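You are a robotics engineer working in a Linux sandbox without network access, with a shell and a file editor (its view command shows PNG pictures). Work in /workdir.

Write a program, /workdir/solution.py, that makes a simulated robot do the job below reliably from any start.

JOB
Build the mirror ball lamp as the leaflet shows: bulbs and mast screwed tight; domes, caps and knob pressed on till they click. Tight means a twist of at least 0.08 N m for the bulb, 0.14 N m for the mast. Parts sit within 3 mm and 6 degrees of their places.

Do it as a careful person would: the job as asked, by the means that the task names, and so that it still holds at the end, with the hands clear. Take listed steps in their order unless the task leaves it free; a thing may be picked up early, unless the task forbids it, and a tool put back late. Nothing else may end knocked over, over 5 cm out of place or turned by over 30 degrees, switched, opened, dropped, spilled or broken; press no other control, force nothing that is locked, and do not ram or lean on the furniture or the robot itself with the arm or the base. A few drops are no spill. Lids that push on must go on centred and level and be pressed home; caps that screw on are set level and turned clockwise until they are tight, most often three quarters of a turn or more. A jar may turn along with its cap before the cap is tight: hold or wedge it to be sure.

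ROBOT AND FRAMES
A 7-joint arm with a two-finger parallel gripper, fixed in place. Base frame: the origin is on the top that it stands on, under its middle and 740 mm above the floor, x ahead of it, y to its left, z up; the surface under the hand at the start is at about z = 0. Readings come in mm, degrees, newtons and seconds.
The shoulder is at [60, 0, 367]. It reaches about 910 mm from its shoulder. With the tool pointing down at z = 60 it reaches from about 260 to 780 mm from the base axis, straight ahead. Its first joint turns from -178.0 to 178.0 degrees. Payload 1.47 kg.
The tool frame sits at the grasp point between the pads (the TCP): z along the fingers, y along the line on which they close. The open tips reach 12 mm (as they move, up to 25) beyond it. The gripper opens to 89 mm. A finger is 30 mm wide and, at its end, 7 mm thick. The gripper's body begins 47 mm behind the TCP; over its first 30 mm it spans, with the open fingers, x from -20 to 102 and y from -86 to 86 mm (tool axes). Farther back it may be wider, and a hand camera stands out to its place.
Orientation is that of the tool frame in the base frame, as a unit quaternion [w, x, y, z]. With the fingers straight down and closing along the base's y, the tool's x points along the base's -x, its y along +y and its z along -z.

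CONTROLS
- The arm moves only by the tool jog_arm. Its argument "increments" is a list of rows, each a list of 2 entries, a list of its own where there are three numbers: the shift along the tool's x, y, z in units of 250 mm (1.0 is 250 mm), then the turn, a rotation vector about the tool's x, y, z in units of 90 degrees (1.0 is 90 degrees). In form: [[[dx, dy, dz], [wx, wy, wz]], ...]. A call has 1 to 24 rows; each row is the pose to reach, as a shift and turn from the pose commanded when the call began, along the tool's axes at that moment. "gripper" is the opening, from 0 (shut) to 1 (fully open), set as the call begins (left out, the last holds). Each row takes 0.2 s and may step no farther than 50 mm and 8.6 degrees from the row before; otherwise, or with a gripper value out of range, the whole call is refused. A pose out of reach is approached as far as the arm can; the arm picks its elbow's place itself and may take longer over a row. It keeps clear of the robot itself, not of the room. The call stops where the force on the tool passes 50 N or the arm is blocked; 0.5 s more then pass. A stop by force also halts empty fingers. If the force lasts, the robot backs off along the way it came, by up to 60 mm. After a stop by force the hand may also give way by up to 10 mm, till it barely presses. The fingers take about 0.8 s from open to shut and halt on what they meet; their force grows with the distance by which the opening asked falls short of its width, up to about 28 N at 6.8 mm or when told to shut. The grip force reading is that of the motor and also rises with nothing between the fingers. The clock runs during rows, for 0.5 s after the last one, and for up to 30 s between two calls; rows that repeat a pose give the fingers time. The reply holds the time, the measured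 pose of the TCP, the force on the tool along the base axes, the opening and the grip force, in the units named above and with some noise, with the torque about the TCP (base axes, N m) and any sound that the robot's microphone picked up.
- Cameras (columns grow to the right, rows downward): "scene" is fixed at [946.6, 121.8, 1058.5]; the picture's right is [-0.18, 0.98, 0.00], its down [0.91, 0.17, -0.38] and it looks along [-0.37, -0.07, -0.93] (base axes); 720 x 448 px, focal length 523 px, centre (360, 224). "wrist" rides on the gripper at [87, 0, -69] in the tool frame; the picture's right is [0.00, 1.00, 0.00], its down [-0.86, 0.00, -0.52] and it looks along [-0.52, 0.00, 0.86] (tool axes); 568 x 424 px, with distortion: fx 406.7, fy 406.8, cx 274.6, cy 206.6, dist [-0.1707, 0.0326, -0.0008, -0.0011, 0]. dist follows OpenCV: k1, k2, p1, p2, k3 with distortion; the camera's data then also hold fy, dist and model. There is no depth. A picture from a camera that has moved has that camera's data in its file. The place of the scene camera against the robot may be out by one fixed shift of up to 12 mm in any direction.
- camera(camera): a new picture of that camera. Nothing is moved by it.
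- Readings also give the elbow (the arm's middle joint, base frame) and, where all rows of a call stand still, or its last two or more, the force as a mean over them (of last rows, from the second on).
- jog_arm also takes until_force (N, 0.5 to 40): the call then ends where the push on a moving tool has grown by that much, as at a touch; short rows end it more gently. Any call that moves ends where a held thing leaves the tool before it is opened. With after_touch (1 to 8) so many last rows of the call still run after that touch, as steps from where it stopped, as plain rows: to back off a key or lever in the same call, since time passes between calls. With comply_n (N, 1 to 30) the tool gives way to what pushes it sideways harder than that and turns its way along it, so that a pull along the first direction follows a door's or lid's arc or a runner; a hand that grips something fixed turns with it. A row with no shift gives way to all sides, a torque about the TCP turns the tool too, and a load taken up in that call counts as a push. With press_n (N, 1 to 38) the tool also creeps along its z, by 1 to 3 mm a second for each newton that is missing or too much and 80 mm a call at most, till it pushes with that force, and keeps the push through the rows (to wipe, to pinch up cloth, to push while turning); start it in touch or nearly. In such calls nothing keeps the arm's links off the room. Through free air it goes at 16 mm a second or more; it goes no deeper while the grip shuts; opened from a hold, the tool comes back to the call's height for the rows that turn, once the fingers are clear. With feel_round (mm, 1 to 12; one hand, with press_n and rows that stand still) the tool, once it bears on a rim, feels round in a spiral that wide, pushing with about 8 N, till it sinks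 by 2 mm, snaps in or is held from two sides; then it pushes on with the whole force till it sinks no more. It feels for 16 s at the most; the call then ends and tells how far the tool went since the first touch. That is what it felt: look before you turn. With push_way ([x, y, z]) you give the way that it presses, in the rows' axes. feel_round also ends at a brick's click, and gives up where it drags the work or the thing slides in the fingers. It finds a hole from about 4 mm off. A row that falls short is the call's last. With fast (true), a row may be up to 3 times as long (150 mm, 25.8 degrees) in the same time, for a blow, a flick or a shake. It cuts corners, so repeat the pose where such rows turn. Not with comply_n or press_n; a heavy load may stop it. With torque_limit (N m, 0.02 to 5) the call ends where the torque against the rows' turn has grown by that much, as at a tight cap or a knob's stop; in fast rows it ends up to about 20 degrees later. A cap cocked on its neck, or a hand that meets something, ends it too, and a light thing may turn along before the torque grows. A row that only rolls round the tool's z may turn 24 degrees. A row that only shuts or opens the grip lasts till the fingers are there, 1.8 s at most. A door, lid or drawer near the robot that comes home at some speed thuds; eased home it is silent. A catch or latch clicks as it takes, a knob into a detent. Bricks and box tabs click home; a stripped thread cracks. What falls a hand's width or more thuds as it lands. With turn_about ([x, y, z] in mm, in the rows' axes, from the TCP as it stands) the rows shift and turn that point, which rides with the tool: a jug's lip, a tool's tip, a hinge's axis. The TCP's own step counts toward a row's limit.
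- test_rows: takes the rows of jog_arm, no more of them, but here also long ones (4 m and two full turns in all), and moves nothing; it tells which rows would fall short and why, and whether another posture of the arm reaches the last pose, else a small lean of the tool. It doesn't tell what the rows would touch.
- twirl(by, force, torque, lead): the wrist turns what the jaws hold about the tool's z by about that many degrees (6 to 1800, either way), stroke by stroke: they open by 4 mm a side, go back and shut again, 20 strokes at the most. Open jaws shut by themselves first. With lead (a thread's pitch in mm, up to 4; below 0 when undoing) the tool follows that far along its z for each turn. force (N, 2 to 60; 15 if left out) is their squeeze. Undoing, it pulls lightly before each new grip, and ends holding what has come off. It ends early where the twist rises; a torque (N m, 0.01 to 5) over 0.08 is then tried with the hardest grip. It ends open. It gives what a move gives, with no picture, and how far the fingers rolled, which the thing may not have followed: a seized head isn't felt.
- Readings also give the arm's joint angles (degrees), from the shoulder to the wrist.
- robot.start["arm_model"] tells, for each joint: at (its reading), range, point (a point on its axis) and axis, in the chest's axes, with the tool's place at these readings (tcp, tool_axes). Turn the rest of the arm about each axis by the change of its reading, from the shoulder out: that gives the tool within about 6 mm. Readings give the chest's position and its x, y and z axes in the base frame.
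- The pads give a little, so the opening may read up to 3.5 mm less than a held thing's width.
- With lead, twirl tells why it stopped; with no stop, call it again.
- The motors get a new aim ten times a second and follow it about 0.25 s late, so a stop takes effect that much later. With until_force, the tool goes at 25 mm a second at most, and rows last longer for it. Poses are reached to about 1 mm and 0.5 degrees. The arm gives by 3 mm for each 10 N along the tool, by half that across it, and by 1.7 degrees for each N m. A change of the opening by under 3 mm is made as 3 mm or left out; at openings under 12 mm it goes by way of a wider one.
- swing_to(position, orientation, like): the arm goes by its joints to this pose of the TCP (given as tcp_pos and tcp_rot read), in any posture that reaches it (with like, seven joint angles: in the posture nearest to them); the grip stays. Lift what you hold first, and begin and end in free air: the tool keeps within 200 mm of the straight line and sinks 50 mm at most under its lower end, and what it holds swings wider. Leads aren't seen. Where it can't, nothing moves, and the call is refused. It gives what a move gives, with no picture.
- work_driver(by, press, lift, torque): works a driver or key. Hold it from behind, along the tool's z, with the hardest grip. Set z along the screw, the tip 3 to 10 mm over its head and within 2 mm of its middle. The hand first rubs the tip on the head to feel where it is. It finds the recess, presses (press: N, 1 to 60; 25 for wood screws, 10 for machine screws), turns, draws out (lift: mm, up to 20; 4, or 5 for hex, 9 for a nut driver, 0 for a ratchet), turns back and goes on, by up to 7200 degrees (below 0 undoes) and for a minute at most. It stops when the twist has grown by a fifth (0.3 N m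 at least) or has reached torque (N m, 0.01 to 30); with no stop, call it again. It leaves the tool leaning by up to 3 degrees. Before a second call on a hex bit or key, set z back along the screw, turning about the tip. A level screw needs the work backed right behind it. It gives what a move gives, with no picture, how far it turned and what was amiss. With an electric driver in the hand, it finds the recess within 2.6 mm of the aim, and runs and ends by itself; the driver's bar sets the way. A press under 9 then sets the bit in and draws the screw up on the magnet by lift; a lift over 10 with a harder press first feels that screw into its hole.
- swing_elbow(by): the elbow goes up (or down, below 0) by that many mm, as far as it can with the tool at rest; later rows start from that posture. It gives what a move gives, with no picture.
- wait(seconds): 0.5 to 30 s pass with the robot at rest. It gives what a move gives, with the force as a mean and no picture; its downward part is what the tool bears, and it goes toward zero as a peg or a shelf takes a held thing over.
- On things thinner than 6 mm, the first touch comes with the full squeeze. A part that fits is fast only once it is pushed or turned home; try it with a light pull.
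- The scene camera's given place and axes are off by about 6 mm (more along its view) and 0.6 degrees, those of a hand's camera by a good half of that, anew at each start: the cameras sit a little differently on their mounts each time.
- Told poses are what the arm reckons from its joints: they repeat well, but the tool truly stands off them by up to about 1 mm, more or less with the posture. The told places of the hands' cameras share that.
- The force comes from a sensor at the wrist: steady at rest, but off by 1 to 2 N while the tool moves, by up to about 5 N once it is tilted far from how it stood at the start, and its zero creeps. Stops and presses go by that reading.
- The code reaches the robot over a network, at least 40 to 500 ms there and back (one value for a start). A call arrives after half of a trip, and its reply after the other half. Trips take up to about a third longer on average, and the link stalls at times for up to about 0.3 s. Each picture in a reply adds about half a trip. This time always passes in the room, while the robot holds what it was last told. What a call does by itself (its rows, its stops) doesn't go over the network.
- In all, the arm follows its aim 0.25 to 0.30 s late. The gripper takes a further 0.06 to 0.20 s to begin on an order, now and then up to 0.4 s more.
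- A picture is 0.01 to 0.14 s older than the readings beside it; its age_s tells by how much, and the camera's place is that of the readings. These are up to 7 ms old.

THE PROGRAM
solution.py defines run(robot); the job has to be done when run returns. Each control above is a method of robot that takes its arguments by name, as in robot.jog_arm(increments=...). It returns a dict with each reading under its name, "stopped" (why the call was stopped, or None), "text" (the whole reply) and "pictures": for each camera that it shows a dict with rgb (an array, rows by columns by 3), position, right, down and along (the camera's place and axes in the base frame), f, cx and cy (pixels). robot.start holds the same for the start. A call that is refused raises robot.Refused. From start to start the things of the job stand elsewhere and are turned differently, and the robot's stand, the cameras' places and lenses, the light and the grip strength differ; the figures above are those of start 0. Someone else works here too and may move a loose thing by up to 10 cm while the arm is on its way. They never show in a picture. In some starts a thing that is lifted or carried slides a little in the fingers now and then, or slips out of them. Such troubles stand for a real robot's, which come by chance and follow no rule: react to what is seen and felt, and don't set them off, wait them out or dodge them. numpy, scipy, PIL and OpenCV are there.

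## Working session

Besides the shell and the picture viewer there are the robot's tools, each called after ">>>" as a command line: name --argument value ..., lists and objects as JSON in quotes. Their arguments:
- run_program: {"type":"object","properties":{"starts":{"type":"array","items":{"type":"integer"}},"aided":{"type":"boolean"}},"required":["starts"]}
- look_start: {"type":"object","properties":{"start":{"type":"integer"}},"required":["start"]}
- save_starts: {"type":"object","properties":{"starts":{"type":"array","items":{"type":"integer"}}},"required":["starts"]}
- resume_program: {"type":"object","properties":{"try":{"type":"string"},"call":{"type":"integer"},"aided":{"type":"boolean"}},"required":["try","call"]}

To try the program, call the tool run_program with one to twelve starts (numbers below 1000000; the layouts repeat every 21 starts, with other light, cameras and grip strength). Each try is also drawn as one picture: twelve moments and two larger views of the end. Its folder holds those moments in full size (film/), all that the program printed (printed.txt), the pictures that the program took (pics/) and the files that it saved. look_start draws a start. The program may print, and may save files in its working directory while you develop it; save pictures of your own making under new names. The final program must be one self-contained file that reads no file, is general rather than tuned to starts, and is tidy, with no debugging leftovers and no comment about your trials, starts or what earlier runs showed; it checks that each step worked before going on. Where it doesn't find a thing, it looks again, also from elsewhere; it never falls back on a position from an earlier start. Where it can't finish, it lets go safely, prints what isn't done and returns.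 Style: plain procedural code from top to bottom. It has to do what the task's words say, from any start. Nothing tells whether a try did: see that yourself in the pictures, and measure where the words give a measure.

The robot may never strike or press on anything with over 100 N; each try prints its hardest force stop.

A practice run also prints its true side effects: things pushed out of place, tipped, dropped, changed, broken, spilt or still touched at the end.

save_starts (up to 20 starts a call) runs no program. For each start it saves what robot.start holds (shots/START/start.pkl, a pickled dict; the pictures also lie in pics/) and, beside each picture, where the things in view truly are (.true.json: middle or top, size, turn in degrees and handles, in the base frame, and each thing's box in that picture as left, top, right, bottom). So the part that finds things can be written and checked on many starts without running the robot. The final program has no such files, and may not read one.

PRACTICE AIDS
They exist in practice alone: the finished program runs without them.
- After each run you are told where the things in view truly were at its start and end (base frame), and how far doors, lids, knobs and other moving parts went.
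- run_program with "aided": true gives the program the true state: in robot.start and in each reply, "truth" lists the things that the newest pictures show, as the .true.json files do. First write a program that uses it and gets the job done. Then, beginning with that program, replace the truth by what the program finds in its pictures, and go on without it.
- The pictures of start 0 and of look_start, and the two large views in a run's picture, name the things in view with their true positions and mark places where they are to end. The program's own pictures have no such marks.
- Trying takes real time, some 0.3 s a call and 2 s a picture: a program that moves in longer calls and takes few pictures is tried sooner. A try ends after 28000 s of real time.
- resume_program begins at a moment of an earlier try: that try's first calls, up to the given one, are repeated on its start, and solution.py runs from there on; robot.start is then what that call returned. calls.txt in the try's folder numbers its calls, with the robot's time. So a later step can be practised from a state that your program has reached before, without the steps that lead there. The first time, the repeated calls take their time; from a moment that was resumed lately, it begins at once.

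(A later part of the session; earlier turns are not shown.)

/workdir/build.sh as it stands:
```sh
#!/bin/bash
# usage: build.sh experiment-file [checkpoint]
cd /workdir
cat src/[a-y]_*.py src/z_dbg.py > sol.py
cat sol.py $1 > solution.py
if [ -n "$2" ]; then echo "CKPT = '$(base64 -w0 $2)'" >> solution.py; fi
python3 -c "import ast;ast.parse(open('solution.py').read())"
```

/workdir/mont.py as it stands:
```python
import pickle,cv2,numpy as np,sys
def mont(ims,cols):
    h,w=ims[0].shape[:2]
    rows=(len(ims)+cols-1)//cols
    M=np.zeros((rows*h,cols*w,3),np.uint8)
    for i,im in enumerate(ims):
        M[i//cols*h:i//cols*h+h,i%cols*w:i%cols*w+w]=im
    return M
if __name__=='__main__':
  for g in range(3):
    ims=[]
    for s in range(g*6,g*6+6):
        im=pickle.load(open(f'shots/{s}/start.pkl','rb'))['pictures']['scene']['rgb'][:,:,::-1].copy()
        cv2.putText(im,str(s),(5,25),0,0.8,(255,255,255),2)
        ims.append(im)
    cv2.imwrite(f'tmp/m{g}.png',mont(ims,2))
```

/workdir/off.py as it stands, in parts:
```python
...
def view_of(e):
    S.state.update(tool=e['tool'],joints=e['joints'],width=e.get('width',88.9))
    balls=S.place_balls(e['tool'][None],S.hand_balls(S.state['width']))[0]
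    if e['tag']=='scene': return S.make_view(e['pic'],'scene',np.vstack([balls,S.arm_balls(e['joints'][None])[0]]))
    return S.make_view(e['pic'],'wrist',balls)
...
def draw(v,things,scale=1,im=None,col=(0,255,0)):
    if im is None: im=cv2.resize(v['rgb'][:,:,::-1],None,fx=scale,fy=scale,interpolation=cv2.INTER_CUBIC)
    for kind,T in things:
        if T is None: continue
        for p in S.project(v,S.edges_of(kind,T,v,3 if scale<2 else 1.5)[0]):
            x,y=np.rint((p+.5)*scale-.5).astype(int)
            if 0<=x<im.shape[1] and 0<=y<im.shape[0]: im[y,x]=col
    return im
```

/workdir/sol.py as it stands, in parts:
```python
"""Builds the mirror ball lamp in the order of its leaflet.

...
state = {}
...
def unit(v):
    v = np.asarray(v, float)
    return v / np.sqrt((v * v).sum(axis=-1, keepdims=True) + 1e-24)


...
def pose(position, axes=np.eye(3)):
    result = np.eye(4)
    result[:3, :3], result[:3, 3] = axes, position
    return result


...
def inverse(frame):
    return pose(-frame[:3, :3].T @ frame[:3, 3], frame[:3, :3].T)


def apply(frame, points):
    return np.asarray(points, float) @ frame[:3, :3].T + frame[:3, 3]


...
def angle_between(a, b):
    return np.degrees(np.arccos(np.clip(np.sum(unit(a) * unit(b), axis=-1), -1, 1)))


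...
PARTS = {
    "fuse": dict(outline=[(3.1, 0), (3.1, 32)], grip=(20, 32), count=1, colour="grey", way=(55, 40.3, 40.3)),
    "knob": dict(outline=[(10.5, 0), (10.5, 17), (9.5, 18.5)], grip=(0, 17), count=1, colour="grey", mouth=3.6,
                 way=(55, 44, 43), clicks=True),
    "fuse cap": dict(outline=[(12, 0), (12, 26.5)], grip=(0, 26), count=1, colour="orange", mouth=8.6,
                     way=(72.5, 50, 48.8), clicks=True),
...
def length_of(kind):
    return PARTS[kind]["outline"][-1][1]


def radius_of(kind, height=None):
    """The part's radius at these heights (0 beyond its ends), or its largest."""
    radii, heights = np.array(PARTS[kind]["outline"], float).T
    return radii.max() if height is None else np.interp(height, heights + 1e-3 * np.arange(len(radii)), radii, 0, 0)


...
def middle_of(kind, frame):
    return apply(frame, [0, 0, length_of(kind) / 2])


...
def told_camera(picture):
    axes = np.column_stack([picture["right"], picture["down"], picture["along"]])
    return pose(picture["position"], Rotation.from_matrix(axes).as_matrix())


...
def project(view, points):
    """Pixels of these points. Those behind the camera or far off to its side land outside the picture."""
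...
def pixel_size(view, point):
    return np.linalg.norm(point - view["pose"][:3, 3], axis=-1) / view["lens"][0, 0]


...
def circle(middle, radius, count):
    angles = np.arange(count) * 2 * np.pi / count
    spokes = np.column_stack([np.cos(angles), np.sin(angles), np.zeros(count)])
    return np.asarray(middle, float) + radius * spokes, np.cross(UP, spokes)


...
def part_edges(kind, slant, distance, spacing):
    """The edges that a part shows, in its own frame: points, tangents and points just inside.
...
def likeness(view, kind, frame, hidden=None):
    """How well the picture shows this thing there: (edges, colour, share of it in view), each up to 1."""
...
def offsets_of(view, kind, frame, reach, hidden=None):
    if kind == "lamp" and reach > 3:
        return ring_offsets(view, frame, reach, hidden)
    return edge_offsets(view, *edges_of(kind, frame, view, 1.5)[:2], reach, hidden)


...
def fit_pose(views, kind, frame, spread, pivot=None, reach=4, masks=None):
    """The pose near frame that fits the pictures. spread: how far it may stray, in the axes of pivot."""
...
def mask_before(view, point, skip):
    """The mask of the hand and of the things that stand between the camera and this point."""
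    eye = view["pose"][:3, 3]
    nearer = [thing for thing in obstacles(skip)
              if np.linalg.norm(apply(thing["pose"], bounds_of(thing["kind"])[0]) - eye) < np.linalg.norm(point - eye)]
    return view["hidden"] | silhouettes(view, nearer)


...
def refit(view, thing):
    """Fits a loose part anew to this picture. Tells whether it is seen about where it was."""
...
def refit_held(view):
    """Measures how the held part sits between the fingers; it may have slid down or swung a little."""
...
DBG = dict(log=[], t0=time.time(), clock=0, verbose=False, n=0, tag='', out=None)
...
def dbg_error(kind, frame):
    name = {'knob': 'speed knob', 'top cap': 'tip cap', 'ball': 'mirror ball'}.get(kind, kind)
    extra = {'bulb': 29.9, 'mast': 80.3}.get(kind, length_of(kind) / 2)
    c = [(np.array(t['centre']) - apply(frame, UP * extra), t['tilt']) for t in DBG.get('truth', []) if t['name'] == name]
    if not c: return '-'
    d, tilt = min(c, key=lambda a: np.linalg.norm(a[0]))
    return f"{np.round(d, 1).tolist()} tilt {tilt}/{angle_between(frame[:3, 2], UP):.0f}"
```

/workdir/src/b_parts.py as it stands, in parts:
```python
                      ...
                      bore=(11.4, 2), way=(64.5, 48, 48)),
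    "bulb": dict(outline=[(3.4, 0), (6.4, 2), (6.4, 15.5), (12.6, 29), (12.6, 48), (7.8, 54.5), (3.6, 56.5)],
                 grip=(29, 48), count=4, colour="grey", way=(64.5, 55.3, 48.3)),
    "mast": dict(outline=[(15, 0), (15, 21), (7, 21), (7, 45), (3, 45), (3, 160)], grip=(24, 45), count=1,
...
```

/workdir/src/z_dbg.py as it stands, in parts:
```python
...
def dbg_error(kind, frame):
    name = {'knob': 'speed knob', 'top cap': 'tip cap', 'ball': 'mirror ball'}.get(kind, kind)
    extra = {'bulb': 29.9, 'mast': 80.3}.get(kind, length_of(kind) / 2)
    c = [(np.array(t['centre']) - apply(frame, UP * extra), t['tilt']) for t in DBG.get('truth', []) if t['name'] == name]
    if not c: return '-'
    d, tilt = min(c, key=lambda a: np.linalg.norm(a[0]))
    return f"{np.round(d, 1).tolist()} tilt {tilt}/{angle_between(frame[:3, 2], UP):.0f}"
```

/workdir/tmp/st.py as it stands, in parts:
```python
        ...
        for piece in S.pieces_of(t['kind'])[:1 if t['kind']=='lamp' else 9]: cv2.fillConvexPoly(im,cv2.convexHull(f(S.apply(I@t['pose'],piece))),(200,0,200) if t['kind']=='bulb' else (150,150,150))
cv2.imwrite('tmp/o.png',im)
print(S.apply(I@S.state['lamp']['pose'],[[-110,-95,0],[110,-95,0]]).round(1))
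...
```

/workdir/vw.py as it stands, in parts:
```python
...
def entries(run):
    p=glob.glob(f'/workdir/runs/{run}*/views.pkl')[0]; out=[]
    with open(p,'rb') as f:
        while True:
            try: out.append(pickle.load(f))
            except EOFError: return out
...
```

```bash
cd /workdir && grep -v checkpoint runs/022_start34/dbg.txt | sed -n '/===== bulb/,$p' | cut -c1-190 | head -60
```

```text
212|337 ===== bulb c6.3/sl70/tilt22/o18
215|343 refit bulb [3.4,0.8,0.4] turn 0.73 score 0.82 err [-5.4,-2.1,-1.7] tilt 92/91
218|349 grip bulb 25.7 expected 25.2 F [-0.3,-0.6,0.3]
219|350 carry 4.1
222|356 lamp [0.02,-0.09,0.22] edges 0.97 share 0.14 rings 1.0 46
222|356 held bulb foot [-0.55,-0.35,0.48] turn 0.86 [0.73,0.7,0.62,0.56,0.67] err [-1.0,-1.3,-5.8] tilt 1/1
228|363    . z 104.3 F [-1.1,-0.8,1.0] T [0.02,-0.09,0.11] w 25.7 {'stopped': 'row 8: touch'}
228|363 down [-69.6,55.5,60.3] [-0.3,0.1,0.9]
229|364    . z 104.3 F [-1.0,-1.1,1.3] T [0.07,-0.11,0.09] w 25.7 {'stopped': 'row 3: touch'}
229|364 down [-69.5,55.6,60.3] [-0.2,-0.2,1.2]
230|371    . z 104.3 F [-0.5,-1.3,0.8] T [0.11,-0.03,0.11] w 25.7 {'stopped': 'row 8: it sank and bears again,or is held from two sides','the tool went since the first touch': [0.5,-0.3,0.0]
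230|371 felt [-69.4,55.5,60.2] [0.3,-0.4,0.7]
231|372    . z 104.3 F [-0.7,-1.1,1.0] T [0.09,-0.02,0.07] w 25.7 {'stopped': 'row 3: touch'}
231|372 down [-69.4,55.3,60.2] [0.1,-0.2,0.9]
232|374 carry 3.8
234|375 lamp [1.3,-5.0,0.0] edges 0.01 share 0.15 rings 0.28 53
235|377    . z 376.7 F [-0.8,-0.4,-0.5] T [0.05,-0.09,0.05] w 0.0 {'stopped': 'the held thing left the tool','heard': 'thud,thud,thud'}
235|377 TROUBLE the bulb slipped out of the fingers
235|377 ===== bulb NONE
235|377 rearrange c7.8/sl90/tilt10/o14 (8,0,14,56.5,0.0)
236|409    . z 376.6 F [-0.7,0.0,0.1] T [0.02,-0.1,0.06] w 70.4 {'heard': 'thud,thud,thud,thud'}
238|412 refit bulb [-3.3,-1.0,0.0] turn 3.4 score 0.04 err [-75.2,-114.1,-0.8] tilt 92/89
238|412 TROUBLE the bulb is not where it was
238|412 ===== bulb NONE
238|412 rearrange c8.9/sl-110/tilt22/o5 (0,0,5,np.float64(25.2),0.0)
241|438 refit bulb [-4.8,3.1,0.2] turn 1.9 score 0.13 err [-30.9,-72.7,-1.4] tilt 92/90
241|438 TROUBLE the bulb is not where it was
241|438 ===== bulb NONE
241|438 rearrange c6.5/sl90/tilt3/o14 (-8,0,14,56.5,0.0)
245|446 refit bulb [-1.3,-1.4,-0.0] turn 10.5 score 0.09 err [14.0,-23.2,-0.5] tilt 92/93
245|446 TROUBLE the bulb is not where it was
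249|450 assign bulb [0.9,0.36,0.32,0.3]
249|450 ===== bulb c6.3/sl70/tilt21/o18
252|457 refit bulb [0.3,-1.8,0.8] turn 0.65 score 0.85 err [-0.8,3.3,-0.8] tilt 92/91
255|462 grip bulb 26.0 expected 25.2 F [0.0,-1.0,0.7]
256|464 carry 4.3
259|468 lamp [-0.66,-0.13,0.02] edges 0.06 share 0.14 rings 0.0 46
263|475 carry 3.6
266|482 lamp [-0.35,-0.19,0.45] edges 0.91 share 0.34 rings 0.97 108
266|482 held bulb foot [3.1,-3.5,4.3] turn 10.6 [0.49,0.28,0.27,0.2,0.3] err [2.6,-2.8,-5.6] tilt 36/11
268|484    . z 116.4 F [1.7,-4.4,-10.2] T [-0.18,-0.18,-0.3] w 25.7 {'stopped': 'row 2: the force on the tool passed its limit at 60 N (the readings are from after the stop)','stops so far':
268|484 TROUBLE a move was stopped: stopped in row 2: the force on the tool passed its limit at 60 N (the readings are from after the stop); the commanded pose is now the measured one
268|484 carry 0.94
269|487    . z 344.0 F [0.8,-3.1,0.6] T [0.2,0.02,-0.11] w 25.7 {'heard': 'thud,thud,thud,thud','stops so far': '1,the hardest at 60 N'}
270|491    . z 94.4 F [-0.2,-0.2,0.1] T [0.04,-0.03,-0.01] w 25.7 {'stops so far': '1,the hardest at 60 N'}
271|491 held bulb foot [-0.1,0.1,-8.2] turn 6.5 [0.14,0.17,0.19,0.14,0.22] err [20.7,-1.0,6.2] tilt 171/86
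272|493    . z 55.8 F [0.0,-0.5,0.2] T [0.08,-0.01,-0.01] w 25.7 {'stops so far': '1,the hardest at 60 N'}
273|494    . z 56.0 F [-0.2,-0.5,0.1] T [0.07,-0.03,-0.01] w 25.7 {'stops so far': '1,the hardest at 60 N'}
274|496    . z 45.5 F [0.3,-0.2,1.0] T [0.07,-0.07,0.0] w 25.7 {'stopped': 'row 8: touch','stops so far': '1,the hardest at 60 N'}
274|496 put bulb [0.2,-0.6,13.5] [0.5,0.3,0.9]
275|497    . z 45.1 F [-0.1,-0.2,0.2] T [0.03,-0.02,0.0] w 36.0 {'stops so far': '1,the hardest at 60 N'}
276|499    . z 123.7 F [-0.2,-0.5,0.3] T [0.07,-0.04,-0.01] w 36.0 {'stops so far': '1,the hardest at 60 N'}
276|499 ===== bulb c5.0/sl70/tilt22/o18
277|501    . z 123.3 F [0.0,-0.6,0.4] T [0.08,-0.01,-0.02] w 43.2 {'stops so far': '1,the hardest at 60 N'}
278|502    . z 103.6 F [0.0,-0.5,0.5] T [0.07,-0.03,-0.03] w 43.2 {'stops so far': '1,the hardest at 60 N'}
279|502 refit bulb [-6.9,0.8,0.4] turn 1.4 score 0.2 err [-17.9,-0.3,-0.6] tilt 92/92
279|502 TROUBLE the bulb is not where it was
280|505    . z 301.8 F [0.2,0.2,0.1] T [-0.02,0.04,-0.02] w 43.2 {'stops so far': '1,the hardest at 60 N'}
282|507    . z 290.1 F [0.3,-1.4,0.5] T [0.14,0.03,-0.04] w 43.2 {'stops so far': '1,the hardest at 60 N'}
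283|507 assign bulb [0.93,0.4,0.36,0.31]
```

View /workdir/runs/022_start34/film.png

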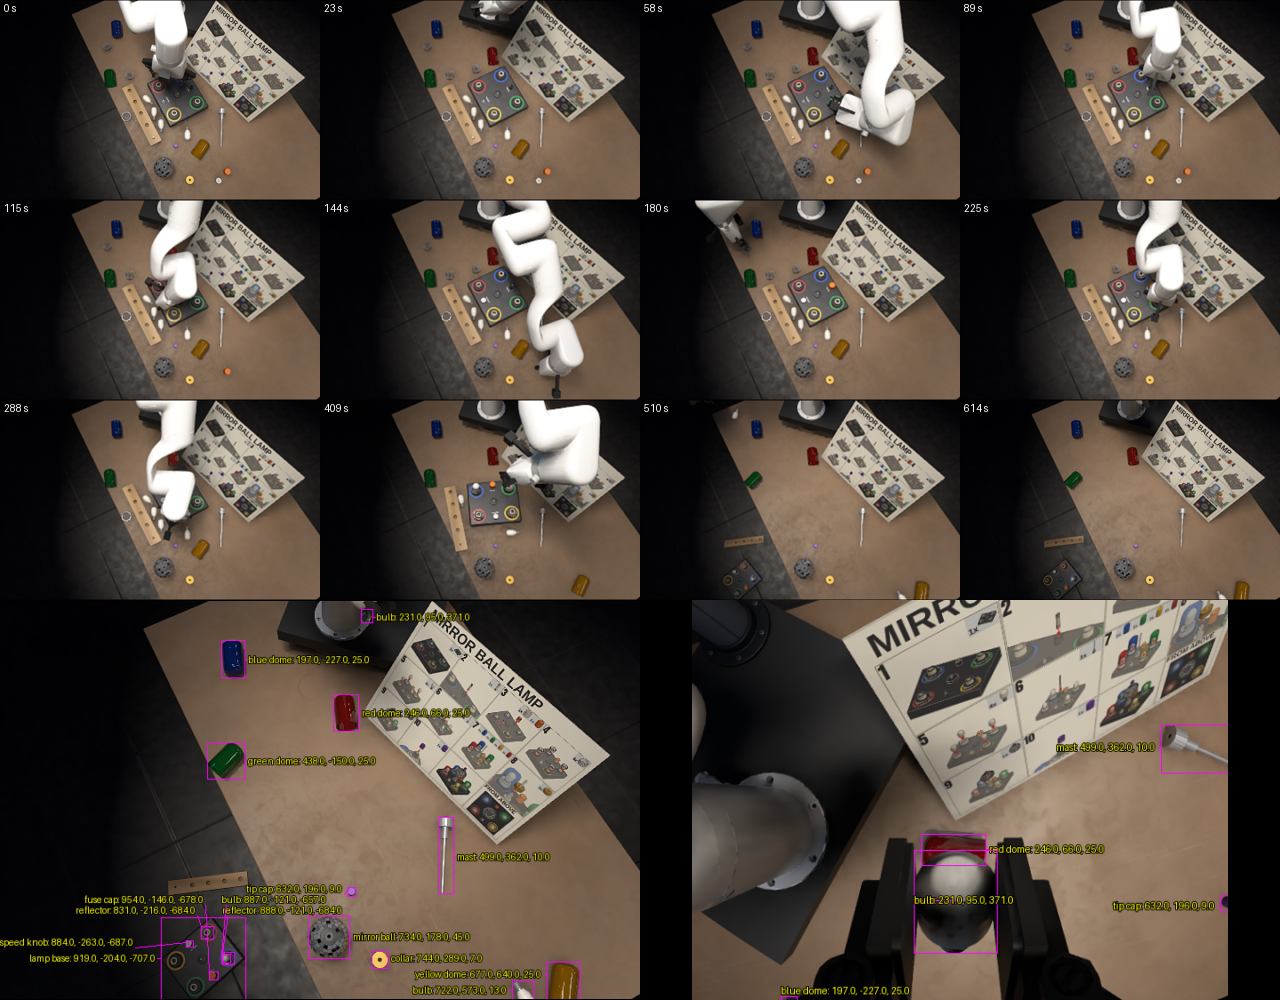

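```bash
cd /workdir && for s in 38 21; do echo == $s; grep -E '^\S+ (refit|held) (bulb|mast|.* dome)' runs/022_start$s/dbg.txt | sed -E 's/\[([0-9.]+,){4}[0-9.]+\] //' | cut -c1-120 | head -34; done
```

```text
== 38
215|397 refit bulb [2.3,-0.4,1.1] turn 0.26 score 0.84 err [-3.2,0.4,-1.3] tilt 92/91
222|412 held bulb foot [-0.52,-0.67,0.59] turn 1.0 err [-0.1,-1.2,-3.7] tilt 1/1
247|530 refit bulb [1.0,-0.8,1.3] turn 0.31 score 0.86 err [-1.8,2.4,-1.3] tilt 92/92
257|548 held bulb foot [-0.64,-0.78,0.64] turn 0.86 err [-0.1,-1.0,-2.7] tilt 1/1
284|679 refit bulb [3.2,-0.9,0.8] turn 0.4 score 0.81 err [-4.2,0.8,-1.8] tilt 92/90
291|693 held bulb foot [-4.5,5.0,-0.0] turn 6.1 err [2.2,-1.8,-3.6] tilt 1/6
301|713 held bulb foot [6.4,-6.3,0.7] turn 11.9 err [0.2,-0.3,-4.3] tilt 7/12
340|848 refit bulb [-0.6,2.1,1.0] turn 0.67 score 0.8 err [2.1,-5.1,-1.2] tilt 92/91
347|864 held bulb foot [0.32,0.17,0.05] turn 0.17 err [0.9,1.0,-4.7] tilt 0/0
358|886 held bulb foot [0.41,-0.6,0.11] turn 1.4 err [1.0,0.3,-4.4] tilt 1/1
387|1005 refit mast [1.3,0.3,-0.2] turn 0.55 score 0.88 err -
397|1026 held mast foot [0.63,0.05,-0.03] turn 0.5 err -
435|1172 refit blue dome [0.6,-0.7,1.5] turn 0.17 score 0.86 err [1.4,-0.1,0.9] tilt 90/90
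444|1188 held blue dome foot [-0.25,-0.16,-0.16] turn 0.98 err [1.8,-1.8,1.3] tilt 90/89
453|1210 refit blue dome [-0.3,-2.5,-0.0] turn 0.37 score 0.69 err [0.6,-0.4,0.0] tilt 90/90
465|1232 held blue dome foot [-0.65,-0.29,0.26] turn 0.2 err [0.0,-0.2,0.1] tilt 0/0
490|1274 held blue dome foot [1.3,5.0,0.2] turn 0.56 err [-4.8,-8.0,-15.4] tilt 32/0
515|1321 held blue dome foot [1.4,4.1,-1.1] turn 3.6 err [-1.1,-3.9,-20.7] tilt 11/4
566|1402 held blue dome foot [0.11,-0.99,0.01] turn 1.4 err [-0.5,-4.6,-20.7] tilt 12/1
611|1481 held blue dome foot [-0.15,-0.22,-0.68] turn 0.57 err [-9.8,16.4,-8.2] tilt 65/90
619|1496 refit blue dome [-1.2,2.8,-2.7] turn 0.97 score 0.28 err [-11.2,18.7,2.7] tilt 90/90
626|1511 refit blue dome [1.3,1.1,-1.2] turn 0.96 score 0.77 err [1.1,-1.0,0.6] tilt 90/90
635|1527 held blue dome foot [0.9,-0.45,0.29] turn 0.88 err [0.4,0.3,1.2] tilt 0/1
677|1615 refit green dome [0.8,-0.4,1.3] turn 0.52 score 0.83 err [0.7,-1.3,-0.0] tilt 90/90
684|1627 held green dome foot [-0.2,0.5,6.2] turn 9.7 [0.09,-0.02,-0.0,0.03,0.28] err [2.4,-3.3,-4.5] tilt 127/100
693|1650 refit green dome [6.6,0.2,0.1] turn 0.24 score 0.21 err [13.9,-4.6,-0.1] tilt 90/90
706|1677 refit green dome [0.8,-0.6,1.3] turn 0.9 score 0.65 err [-0.6,-0.5,1.0] tilt 90/91
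750|1747 held green dome foot [-0.07,-0.73,-0.1] turn 1.5 err [-0.1,0.0,1.3] tilt 0/1
773|1790 refit yellow dome [1.8,-1.8,-0.1] turn 0.74 score 0.88 err [-1.4,-0.6,1.7] tilt 90/90
783|1809 held yellow dome foot [6.2,-6.0,1.1] turn 7.4 err [-0.9,0.6,1.1] tilt 1/8
795|1838 held yellow dome foot [-0.5,0.45,0.08] turn 0.6 err [-0.0,0.6,1.1] tilt 7/1
825|1894 refit red dome [1.8,-0.4,-1.4] turn 6.8 score 0.43 err [-17.4,8.3,2.1] tilt 90/90
834|1912 held red dome foot [-0.5,1.1,0.2] turn 0.82 err [2.5,-1.1,19.6] tilt 0/1
== 21
213|352 refit bulb [-3.1,-3.1,0.5] turn 4.5 score 0.86 err [3.4,4.0,-1.4] tilt 92/92
221|364 held bulb foot [-0.6,-1.3,0.6] turn 0.36 err [-0.1,-0.4,-5.2] tilt 1/0
240|410 refit bulb [-0.4,-3.6,1.5] turn 2.0 score 0.87 err [-0.9,5.6,-1.2] tilt 92/92
267|446 held bulb foot [0.48,-0.71,0.37] turn 3.5 err [0.0,1.3,-6.1] tilt 1/3
278|460 held bulb foot [0.0,-0.5,-6.1] turn 9.3 err [-5.4,3.2,-0.6] tilt 83/83
286|475 refit bulb [-1.6,-0.0,1.1] turn 2.0 score 0.85 err [-3.8,2.5,-1.4] tilt 92/91
301|493 held bulb foot [-0.4,1.2,0.7] turn 0.65 err [0.0,0.1,-5.0] tilt 2/2
312|506 held bulb foot [0.2,-0.2,1.1] turn 2.3 err [-3.3,2.2,0.4] tilt 94/94
320|522 refit bulb [-0.6,0.4,1.0] turn 1.6 score 0.86 err [-4.2,2.4,-1.3] tilt 92/91
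337|542 held bulb foot [1.1,-2.7,0.7] turn 7.3 err [-0.2,0.5,-4.3] tilt 2/7
342|550 held bulb foot [-0.0,-0.0,-3.9] turn 6.0 err [-4.1,0.2,-0.5] tilt 86/86
350|566 refit bulb [-0.1,-0.3,1.2] turn 1.9 score 0.89 err [-5.6,0.2,-1.5] tilt 92/90
357|578 held bulb foot [2.2,-3.7,1.8] turn 9.4 err [0.2,0.3,-5.3] tilt 11/9
362|586 held bulb foot [0.04,-0.05,0.42] turn 0.74 err [-5.1,0.5,-1.1] tilt 93/92
370|601 refit bulb [-0.9,0.3,1.2] turn 2.1 score 0.89 err [-5.8,0.4,-1.5] tilt 92/90
383|618 held bulb foot [0.68,-0.99,0.95] turn 4.8 err [0.2,0.0,-5.3] tilt 5/5
388|627 held bulb foot [-0.04,-0.04,0.18] turn 0.23 err [-5.4,-0.3,-0.1] tilt 92/92
396|643 refit bulb [-0.8,0.6,1.2] turn 2.2 score 0.87 err [-5.3,0.6,-1.5] tilt 92/90
405|657 held bulb foot [6.0,-8.1,2.8] turn 21.5 err [1.2,-0.4,-5.3] tilt 23/22
410|666 held bulb foot [3.0,-0.1,2.5] turn 7.2 err [1.8,-0.1,3.4] tilt 163/99
418|683 refit bulb [6.1,-0.5,-0.2] turn 1.9 score 0.1 err [-42.8,2.8,0.0] tilt 92/92
```

```bash
cd /workdir && cat > ov.py <<'EOF'
"""ov.py run n1 n2 ... : crops with the model (green: belief at that time, red: after refit)"""
import sys; from vw import *
from off import draw
E={e['n']:e for e in entries(sys.argv[1])}; ims=[]
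for n in map(int,sys.argv[2:]):
    e=E[n]; v=view_of(e); kind=e['tag'].split(' ',1)[1]; st=S.state; S.DBG['truth']=e['truth']
    if st['held']:
        a=v['tool']@st['in_hand']
        try: S.refit_held(v)
        except S.Trouble: pass
        b=v['tool']@st['in_hand']
    else:
        th=min([t for t in st['things'] if t['kind']==kind and t['pose'] is not None],key=lambda t:np.linalg.norm(t['pose'][:3,3]-S.apply(v['tool'],[0,0,100]))); a=th['pose']; S.refit(v,th); b=th['pose']
    c=S.project(v,S.middle_of(kind,a)); h=int(max(S.length_of(kind),2*S.radius_of(kind))*.75/S.pixel_size(v,S.middle_of(kind,a))); sc=3
    im=draw(v,[(kind,a)],sc); im=draw(v,[(kind,b)],sc,im,(0,0,255))
    im=cv2.resize(cv2.getRectSubPix(im,(2*h*sc,2*h*sc),tuple((c*sc).tolist())),(520,520),interpolation=cv2.INTER_AREA if 2*h*sc>520 else cv2.INTER_NEAREST)
    cv2.putText(im,f"{n} {e['tag']}",(5,20),0,.6,(0,255,255),2); ims.append(im)
cv2.imwrite('tmp/o.png',mont(ims,min(3,len(ims))))
EOF
sed -i 's/if 0<=x<im.shape\[1\] and 0<=y<im.shape\[0\]: im\[y,x\]=col/if 0<=x<im.shape[1] and 0<=y<im.shape[0]: im[y:y+2,x:x+2]=col/' off.py; python3 ov.py 022_start34 215 222 252 | cut -c1-150
```

```text
0|0 refit bulb [3.4,0.8,0.4] turn 0.73 score 0.82 err [-5.4,-2.1,-1.7] tilt 92/91
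0|0 held bulb foot [-0.55,-0.35,0.48] turn 0.86 [0.73,0.7,0.62,0.56,0.67] err [-1.0,-1.3,-5.8] tilt 1/1
0|0 refit bulb [0.3,-1.8,0.8] turn 0.65 score 0.85 err [-0.8,3.3,-0.8] tilt 92/91
```

View /workdir/tmp/o.png

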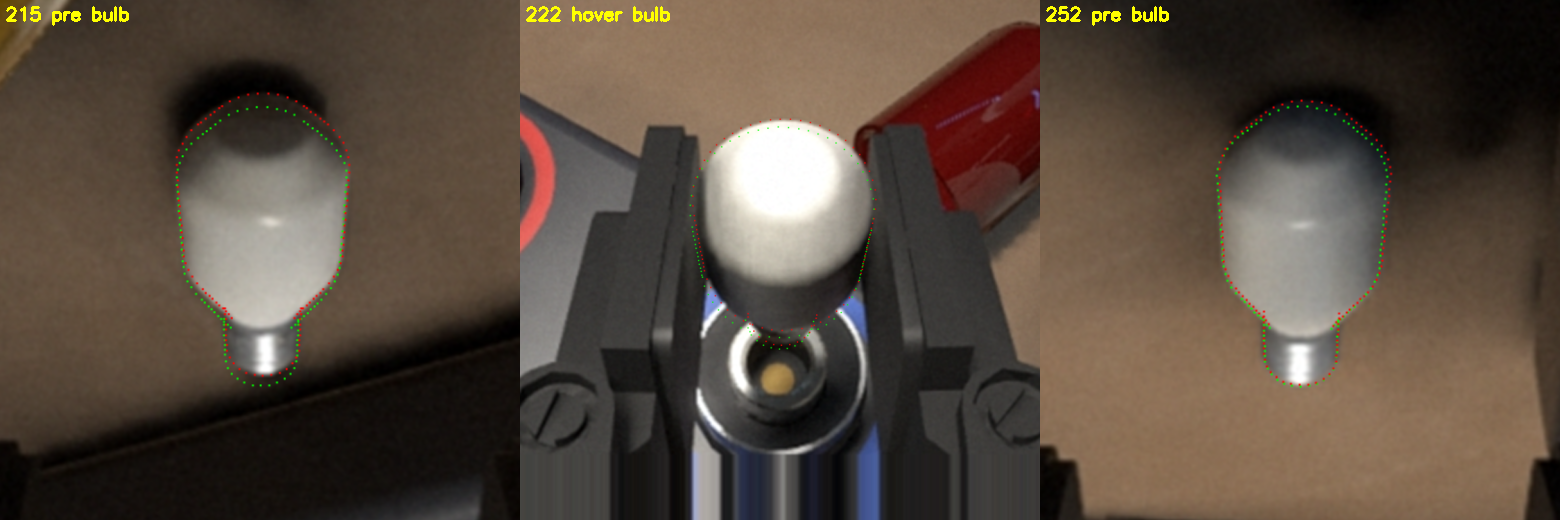

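```bash
cd /workdir && cat > t_rect.py <<'EOF'
"""Straightened side views of a kind, placed by the truth: x = height along the axis, grid each 5 mm."""
import sys; from vw import *
kind=sys.argv[1]; L=float(sys.argv[2]); name={'knob':'speed knob','top cap':'tip cap','ball':'mirror ball'}.get(kind,kind); out=[]
for run in sys.argv[3:]:
  for e in entries(run):
    if not e['truth'] or not e['tag']: continue
    S.state.update(e['state']); T=[t for t in e['truth'] if t['name']==name]
    cam=S.told_camera(e['pic'])
    for th in S.state['things']:
        if th['kind']!=kind or th['pose'] is None or not T: continue
        P=th['pose']; c=min((np.array(t['centre']) for t in T),key=lambda c:np.linalg.norm(c-S.middle_of(kind,P)))
        if np.linalg.norm(c-S.middle_of(kind,P))>8: continue
        d=c-cam[:3,3]; ang=S.angle_between(d,P[:3,2]); 
        if abs(ang-90)<16 and np.linalg.norm(d)<260 and S.angle_between(d,cam[:3,2])<28: out.append((np.linalg.norm(d),e,P,c,ang))
ims=[]; R=S.radius_of(kind)+6; k=520/(L+12)
for _,e,P,c,ang in sorted(out,key=lambda a:a[0])[:9]:
    v=view_of(e); a=P[:3,2]; s=S.unit(np.cross(a,c-v['pose'][:3,3]))
    H,Rr=np.meshgrid(np.arange(520)/k-6,np.arange(int(2*R*k))/k-R)
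    px=S.project(v,c+a*(H[...,None]-L/2)+s*Rr[...,None]).astype(np.float32)
    im=cv2.remap(v['rgb'][:,:,::-1],px[...,0],px[...,1],cv2.INTER_CUBIC); im=(255*(im/255.)**.6).astype(np.uint8)
    for h in range(0,int(L)+5,5): cv2.line(im,(int((h+6)*k),0),(int((h+6)*k),14 if h%10==0 else 7),(0,255,255))
    for sg in(1,-1):
        for r,h in S.PARTS[kind]['outline']: cv2.circle(im,(int((h+6)*k),int((sg*r+R)*k)),2,(0,0,255),-1)
    cv2.putText(im,'%.0f'%ang,(5,40),0,.6,(0,255,255),2); ims.append(im)
print(len(out)); cv2.imwrite('tmp/o.png',mont(ims,3))
EOF
python3 t_rect.py bulb 58 022_start21 022_start38 022_start34
```

```text
8
```

View /workdir/tmp/o.png

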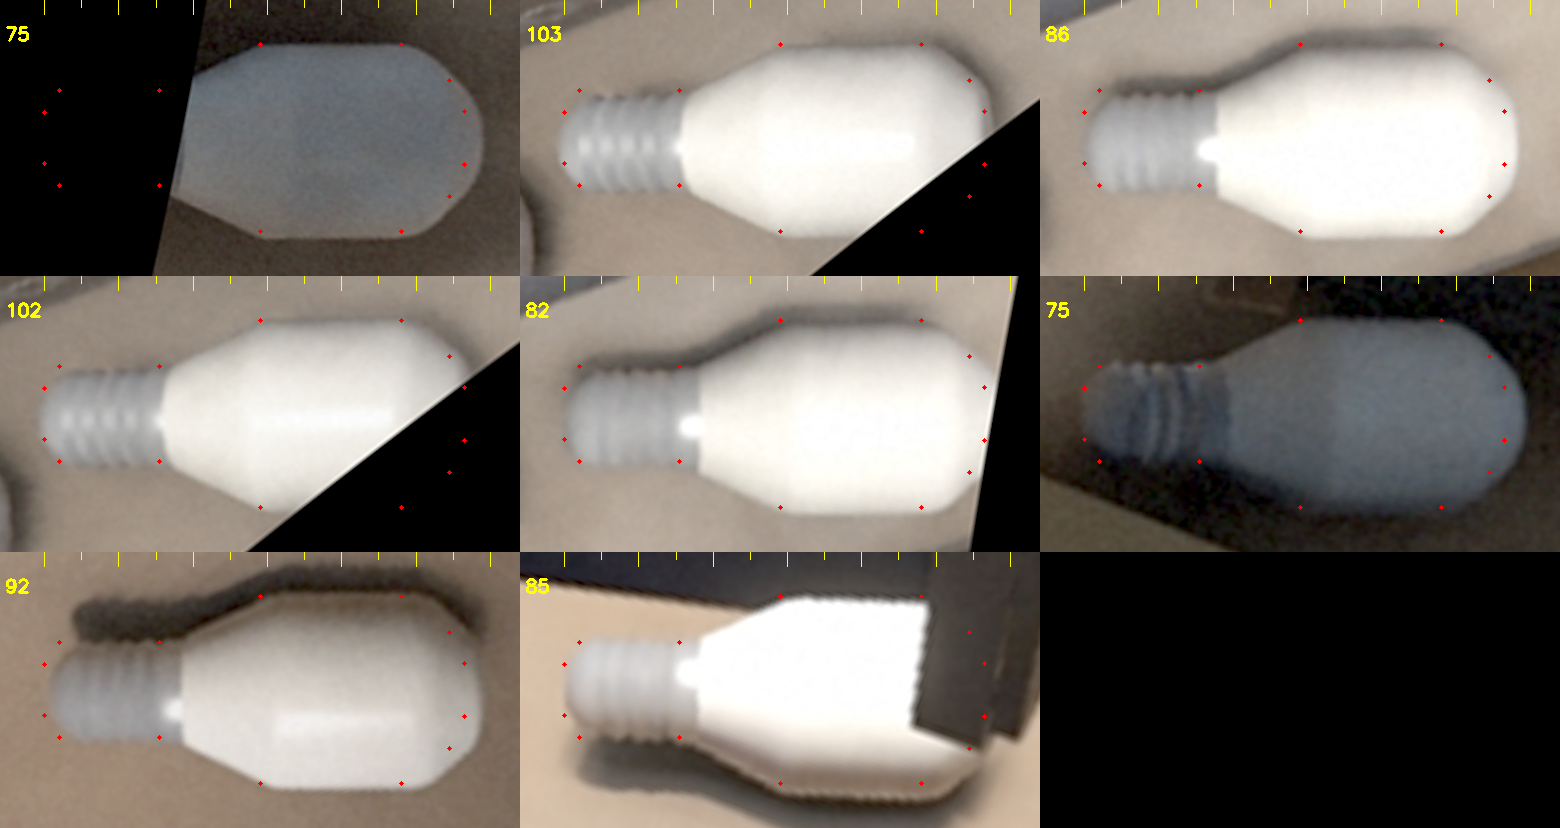

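```bash
cd /workdir && python3 - <<'EOF'
s=open('src/b_parts.py').read()
s=s.replace("outline=[(3.4, 0), (6.4, 2), (6.4, 15.5), (12.6, 29), (12.6, 48), (7.8, 54.5), (3.6, 56.5)],\n                 grip=(29, 48)","outline=[(3.2, 0), (6.3, 2.5), (6.3, 17), (12.9, 30.5), (12.9, 49.5), (8.5, 55.5), (4, 58)],\n                 grip=(30.5, 49.5)")
open('src/b_parts.py','w').write(s)
s=open('src/z_dbg.py').read()
s=s.replace("extra = {'bulb': 29.9, 'mast': 80.3}.get(kind, length_of(kind) / 2)","extra = length_of(kind) / 2")
open('src/z_dbg.py','w').write(s)
EOF
./build.sh empty.py
cat > t_outline.py <<'EOF'
import sys; from vw import *
NAME={'knob':'speed knob','top cap':'tip cap','ball':'mirror ball'}
runs=sys.argv[1].split(','); kinds=sys.argv[2:]
ALL=[e for r in runs for e in entries(r) if e['truth'] and e['tag']]
for kind in kinds:
    group=[k for k in S.PARTS if 'dome' in k] if kind=='dome' else [kind]; samples=[]; size=None
    for e in ALL:
        S.state.update(e['state']); cam=S.told_camera(e['pic']); v=None
        for th in S.state['things']:
            k=th['kind']
            if k not in group or th['pose'] is None or (th['seat'] is not None and k in('bulb','reflector','fuse')): continue
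            T=[t for t in e['truth'] if t['name']==NAME.get(k,k)]
            if not T: continue
            P=th['pose']; t=min(T,key=lambda t:np.linalg.norm(t['centre']-S.middle_of(k,P))); c=np.array(t['centre']); size=t['size']; d=c-cam[:3,3]
            if np.linalg.norm(c-S.middle_of(k,P))>7 or abs(t['tilt']-S.angle_between(P[:3,2],S.UP))>2.5 or np.linalg.norm(d)>300 or S.angle_between(d,cam[:3,2])>30: continue
            v=v or view_of(e)
            hid=S.mask_before(v,c,[th,S.state['lamp']]) if th is not S.state['held'] else v['hidden']&False
            samples.append([v,hid,k,S.pose(c-P[:3,2]*size[2]/2,P[:3,:3]),th is S.state['held']])
    samples=samples[::len(samples)//45+1]
    if not samples: print(kind,'none'); continue
    O0=np.array(S.PARTS[group[0]]['outline'],float); O=O0.copy()
    for it in range(4):
        A=[];B=[];W=[];sc=[];sh=[]
        for v,hid,k,F0,held in samples:
            F=S.fit_pose([v],k,F0,[.25,.25,.25,.7,.7,.7],None,4,[hid]); sc.append(S.likeness(v,k,F,hid)[0]); sh.append((S.inverse(F0)@F)[2,3])
            pts,nrm,off,w=S.offsets_of(v,k,F,3,hid)
            if len(pts)<10: continue
            loc=S.apply(S.inverse(F),pts); rh=np.c_[np.hypot(loc[:,0],loc[:,1]),loc[:,2]]
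            seg=np.diff(O,axis=0); o=rh[:,None]-O[:-1]; t=np.clip((o*seg).sum(2)/(seg**2).sum(1),0,1); dist=np.linalg.norm(o-t[...,None]*seg,axis=2); j=dist.argmin(1); t=t[np.arange(len(j)),j]
            wt=np.zeros((len(j),len(O))); wt[np.arange(len(j)),j]=1-t; wt[np.arange(len(j)),j+1]+=t
            spoke=S.unit(loc*[1,1,0])@F[:3,:3].T; m=lambda d:((S.project(v,pts+.1*d)-S.project(v,pts))*nrm).sum(1)/.1
            A.append(np.hstack([wt*m(spoke)[:,None],wt*m(F[:3,2])[:,None]])); B.append(off); W.append(w*(dist.min(1)<.2)/(1+off**2)*30/len(w))
        A,B,W=np.vstack(A),np.concatenate(B),np.concatenate(W); pr=np.eye(2*len(O))/.7**2
        x=np.linalg.solve(A.T@(A*W[:,None])+pr,A.T@(B*W)-pr@(O-O0).T.ravel()); O=O+x.reshape(2,-1).T
        if it in(0,3): print(kind,len(samples),'size',size,'edges %.3f axial %.2f'%(np.mean(sc),np.mean(sh)),(O0 if it==0 else O).round(1).tolist())
        O[:,1]=np.maximum.accumulate(O[:,1])
        for k in group: S.PARTS[k]['outline']=[tuple(p) for p in O]
        S.part_edges.cache_clear()
EOF
export OMP_NUM_THREADS=1 OPENBLAS_NUM_THREADS=1; (python3 t_outline.py 022_start21,022_start38,022_start34 bulb dome "top cap" > tmp/a.txt 2>&1 & python3 t_outline.py 022_start21,022_start38,022_start34 knob "fuse cap" reflector collar ball > tmp/b.txt 2>&1; wait); cat tmp/a.txt tmp/b.txt | sed 's/, /,/g' | cut -c1-220
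```

```text
bulb 30 size [26.0,26.0,58.0] edges 0.688 axial 0.03 [[3.2,0.0],[6.3,2.5],[6.3,17.0],[12.9,30.5],[12.9,49.5],[8.5,55.5],[4.0,58.0]]
bulb 30 size [26.0,26.0,58.0] edges 0.730 axial 0.02 [[3.2,0.4],[6.4,3.3],[6.8,16.8],[12.8,30.1],[12.8,50.1],[9.4,55.0],[3.9,57.8]]
dome 33 size [51.0,51.0,75.0] edges 0.734 axial 0.01 [[25.0,0.0],[25.0,60.0],[23.2,66.8],[18.3,72.2],[9.2,74.8]]
dome 33 size [51.0,51.0,75.0] edges 0.763 axial 0.03 [[24.8,0.3],[24.6,59.9],[23.1,66.6],[18.3,71.8],[9.1,74.2]]
top cap none
knob none
fuse cap 25 size [24.0,24.0,27.0] edges 0.775 axial -0.04 [[12.0,0.0],[12.0,26.5]]
fuse cap 25 size [24.0,24.0,27.0] edges 0.801 axial -0.01 [[11.7,-0.6],[12.2,26.1]]
reflector 32 size [39.0,39.0,15.0] edges 0.757 axial -0.10 [[19.4,0.0],[19.4,15.0]]
reflector 32 size [39.0,39.0,15.0] edges 0.781 axial -0.08 [[19.3,-0.1],[19.4,14.7]]
collar 11 size [32.0,32.0,13.0] edges 0.429 axial -0.04 [[16.0,0.0],[16.0,13.0]]
collar 11 size [32.0,32.0,13.0] edges 0.502 axial -0.02 [[15.9,-0.2],[16.0,11.9]]
ball 6 size [77.0,77.0,90.0] edges 0.592 axial 0.00 [[12.0,0.0],[20.0,4.0],[32.5,15.0],[38.2,27.5],[39.0,38.0],[38.2,47.3],[32.3,60.5],[20.3,71.5],[10.0,75.0],[10.0,90.0]]
ball 6 size [77.0,77.0,90.0] edges 0.636 axial 0.03 [[12.0,0.0],[20.0,4.0],[32.4,15.1],[38.5,27.5],[39.5,37.9],[38.6,47.9],[32.6,60.6],[20.3,71.5],[9.7,75.0],[9.7,89.8]]
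```

```bash
cd /workdir && grep -v checkpoint runs/022_start38/dbg.txt | sed -n '/^46[0-9]|/,/^52[0-9]|/p' | grep -v ' \. z' | cut -c1-150 | head -32; echo; grep -v checkpoint runs/022_start38/dbg.txt | sed -n '/===== fuse cap/,/TROUBLE/p' | cut -c1-150 | head; grep -E 'lamp \[' runs/022_start38/dbg.txt | awk '{print $1,$3,$5}' | awk -F'[][,]' '{ if ($2*$2+$3*$3>4) print }' | tr '\n' ' '
```

```text
460|1221 carry 4.6
465|1232 lamp [0.39,-0.54,0.11] edges 0.94 share 0.07 rings 1.0 19
465|1232 held blue dome foot [-0.65,-0.29,0.26] turn 0.2 [0.88,0.83,0.83,0.74,0.82] err [0.0,-0.2,0.1] tilt 0/0
475|1248 down [-70.9,54.5,40.6] [-0.4,-0.3,0.5]
476|1251 press 14 [-70.8,54.4,40.6] [-2.3,-0.1,14.9]
477|1253 press 24 [-70.9,54.3,40.5] [-3.6,0.3,25.3]
478|1256 press 33 [-71.3,53.9,35.4] [-3.2,1.0,28.2]
486|1266 pull 0.02 [-0.5,0.5,-0.9] heard False fast False
488|1272 carry 4.4
490|1274 lamp [-0.13,-0.13,0.0] edges 0.03 share 0.06 rings 0.29 17
490|1274 held blue dome foot [1.3,5.0,0.2] turn 0.56 [0.52,0.48,0.46,0.46,0.46] err [-4.8,-8.0,-15.4] tilt 32/0
496|1282 down [-69.5,55.0,106.5] [0.0,-0.4,2.9]
497|1283 down [-69.8,55.0,106.5] [-0.6,0.6,0.7]
504|1308 felt [-79.2,50.3,110.5] [-6.5,-3.0,6.4]
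511|1317 down [-89.1,51.2,118.3] [-7.6,-2.6,6.3]
512|1318 carry 4.4
515|1321 lamp [-0.41,-0.82,0.02] edges 0.13 share 0.05 rings 0.0 14
515|1321 held blue dome foot [1.4,4.1,-1.1] turn 3.6 [0.48,0.44,0.43,0.44,0.4] err [-1.1,-3.9,-20.7] tilt 11/4

87|169 ===== fuse cap c3.1/sl-10/tilt10/o18
91|177 refit fuse cap [-0.12,-0.08,-0.47] turn 0.06 score 0.91 err [1.0,-0.2,1.4] tilt 0/0
94|183 grip fuse cap 0.0 expected 24.0 F [-0.5,-0.1,0.6]
96|187 TROUBLE the fingers did not close on the fuse cap
100|192 ===== fuse cap c3.2/sl-10/tilt10/o18
103|199 refit fuse cap [0.13,-0.21,-0.43] turn 0.03 score 0.89 err [0.7,-0.0,1.1] tilt 0/0
106|206 grip fuse cap 23.7 expected 24.0 F [-0.3,-0.1,0.2]
107|207 carry 1.4
110|214 lamp [-0.05,-0.13,-0.09] edges 0.88 share 0.54 rings 0.89 138
110|214 held fuse cap foot [0.74,0.1,0.08] turn 2.8 [0.71,0.68,0.31,0.6,0.66] err -
222|412 [2.0,0.4,0.3] 0.96 239|442 [-2.3,0.1,-0.4] 0.93 274|590 [-1.3,1.8,-0.5] 0.98 329|768 [-0.1,-2.3,-0.6] 0.96 380|933 [-0.9,-3.1,-0.5] 0.96 635|1527 [-2.5,-2.5,0.2] 0.09 672|1590 [3.9,0.3,0.2] 0.1 741|1731 [2.3,-3.5,0.5] 0.18 
```

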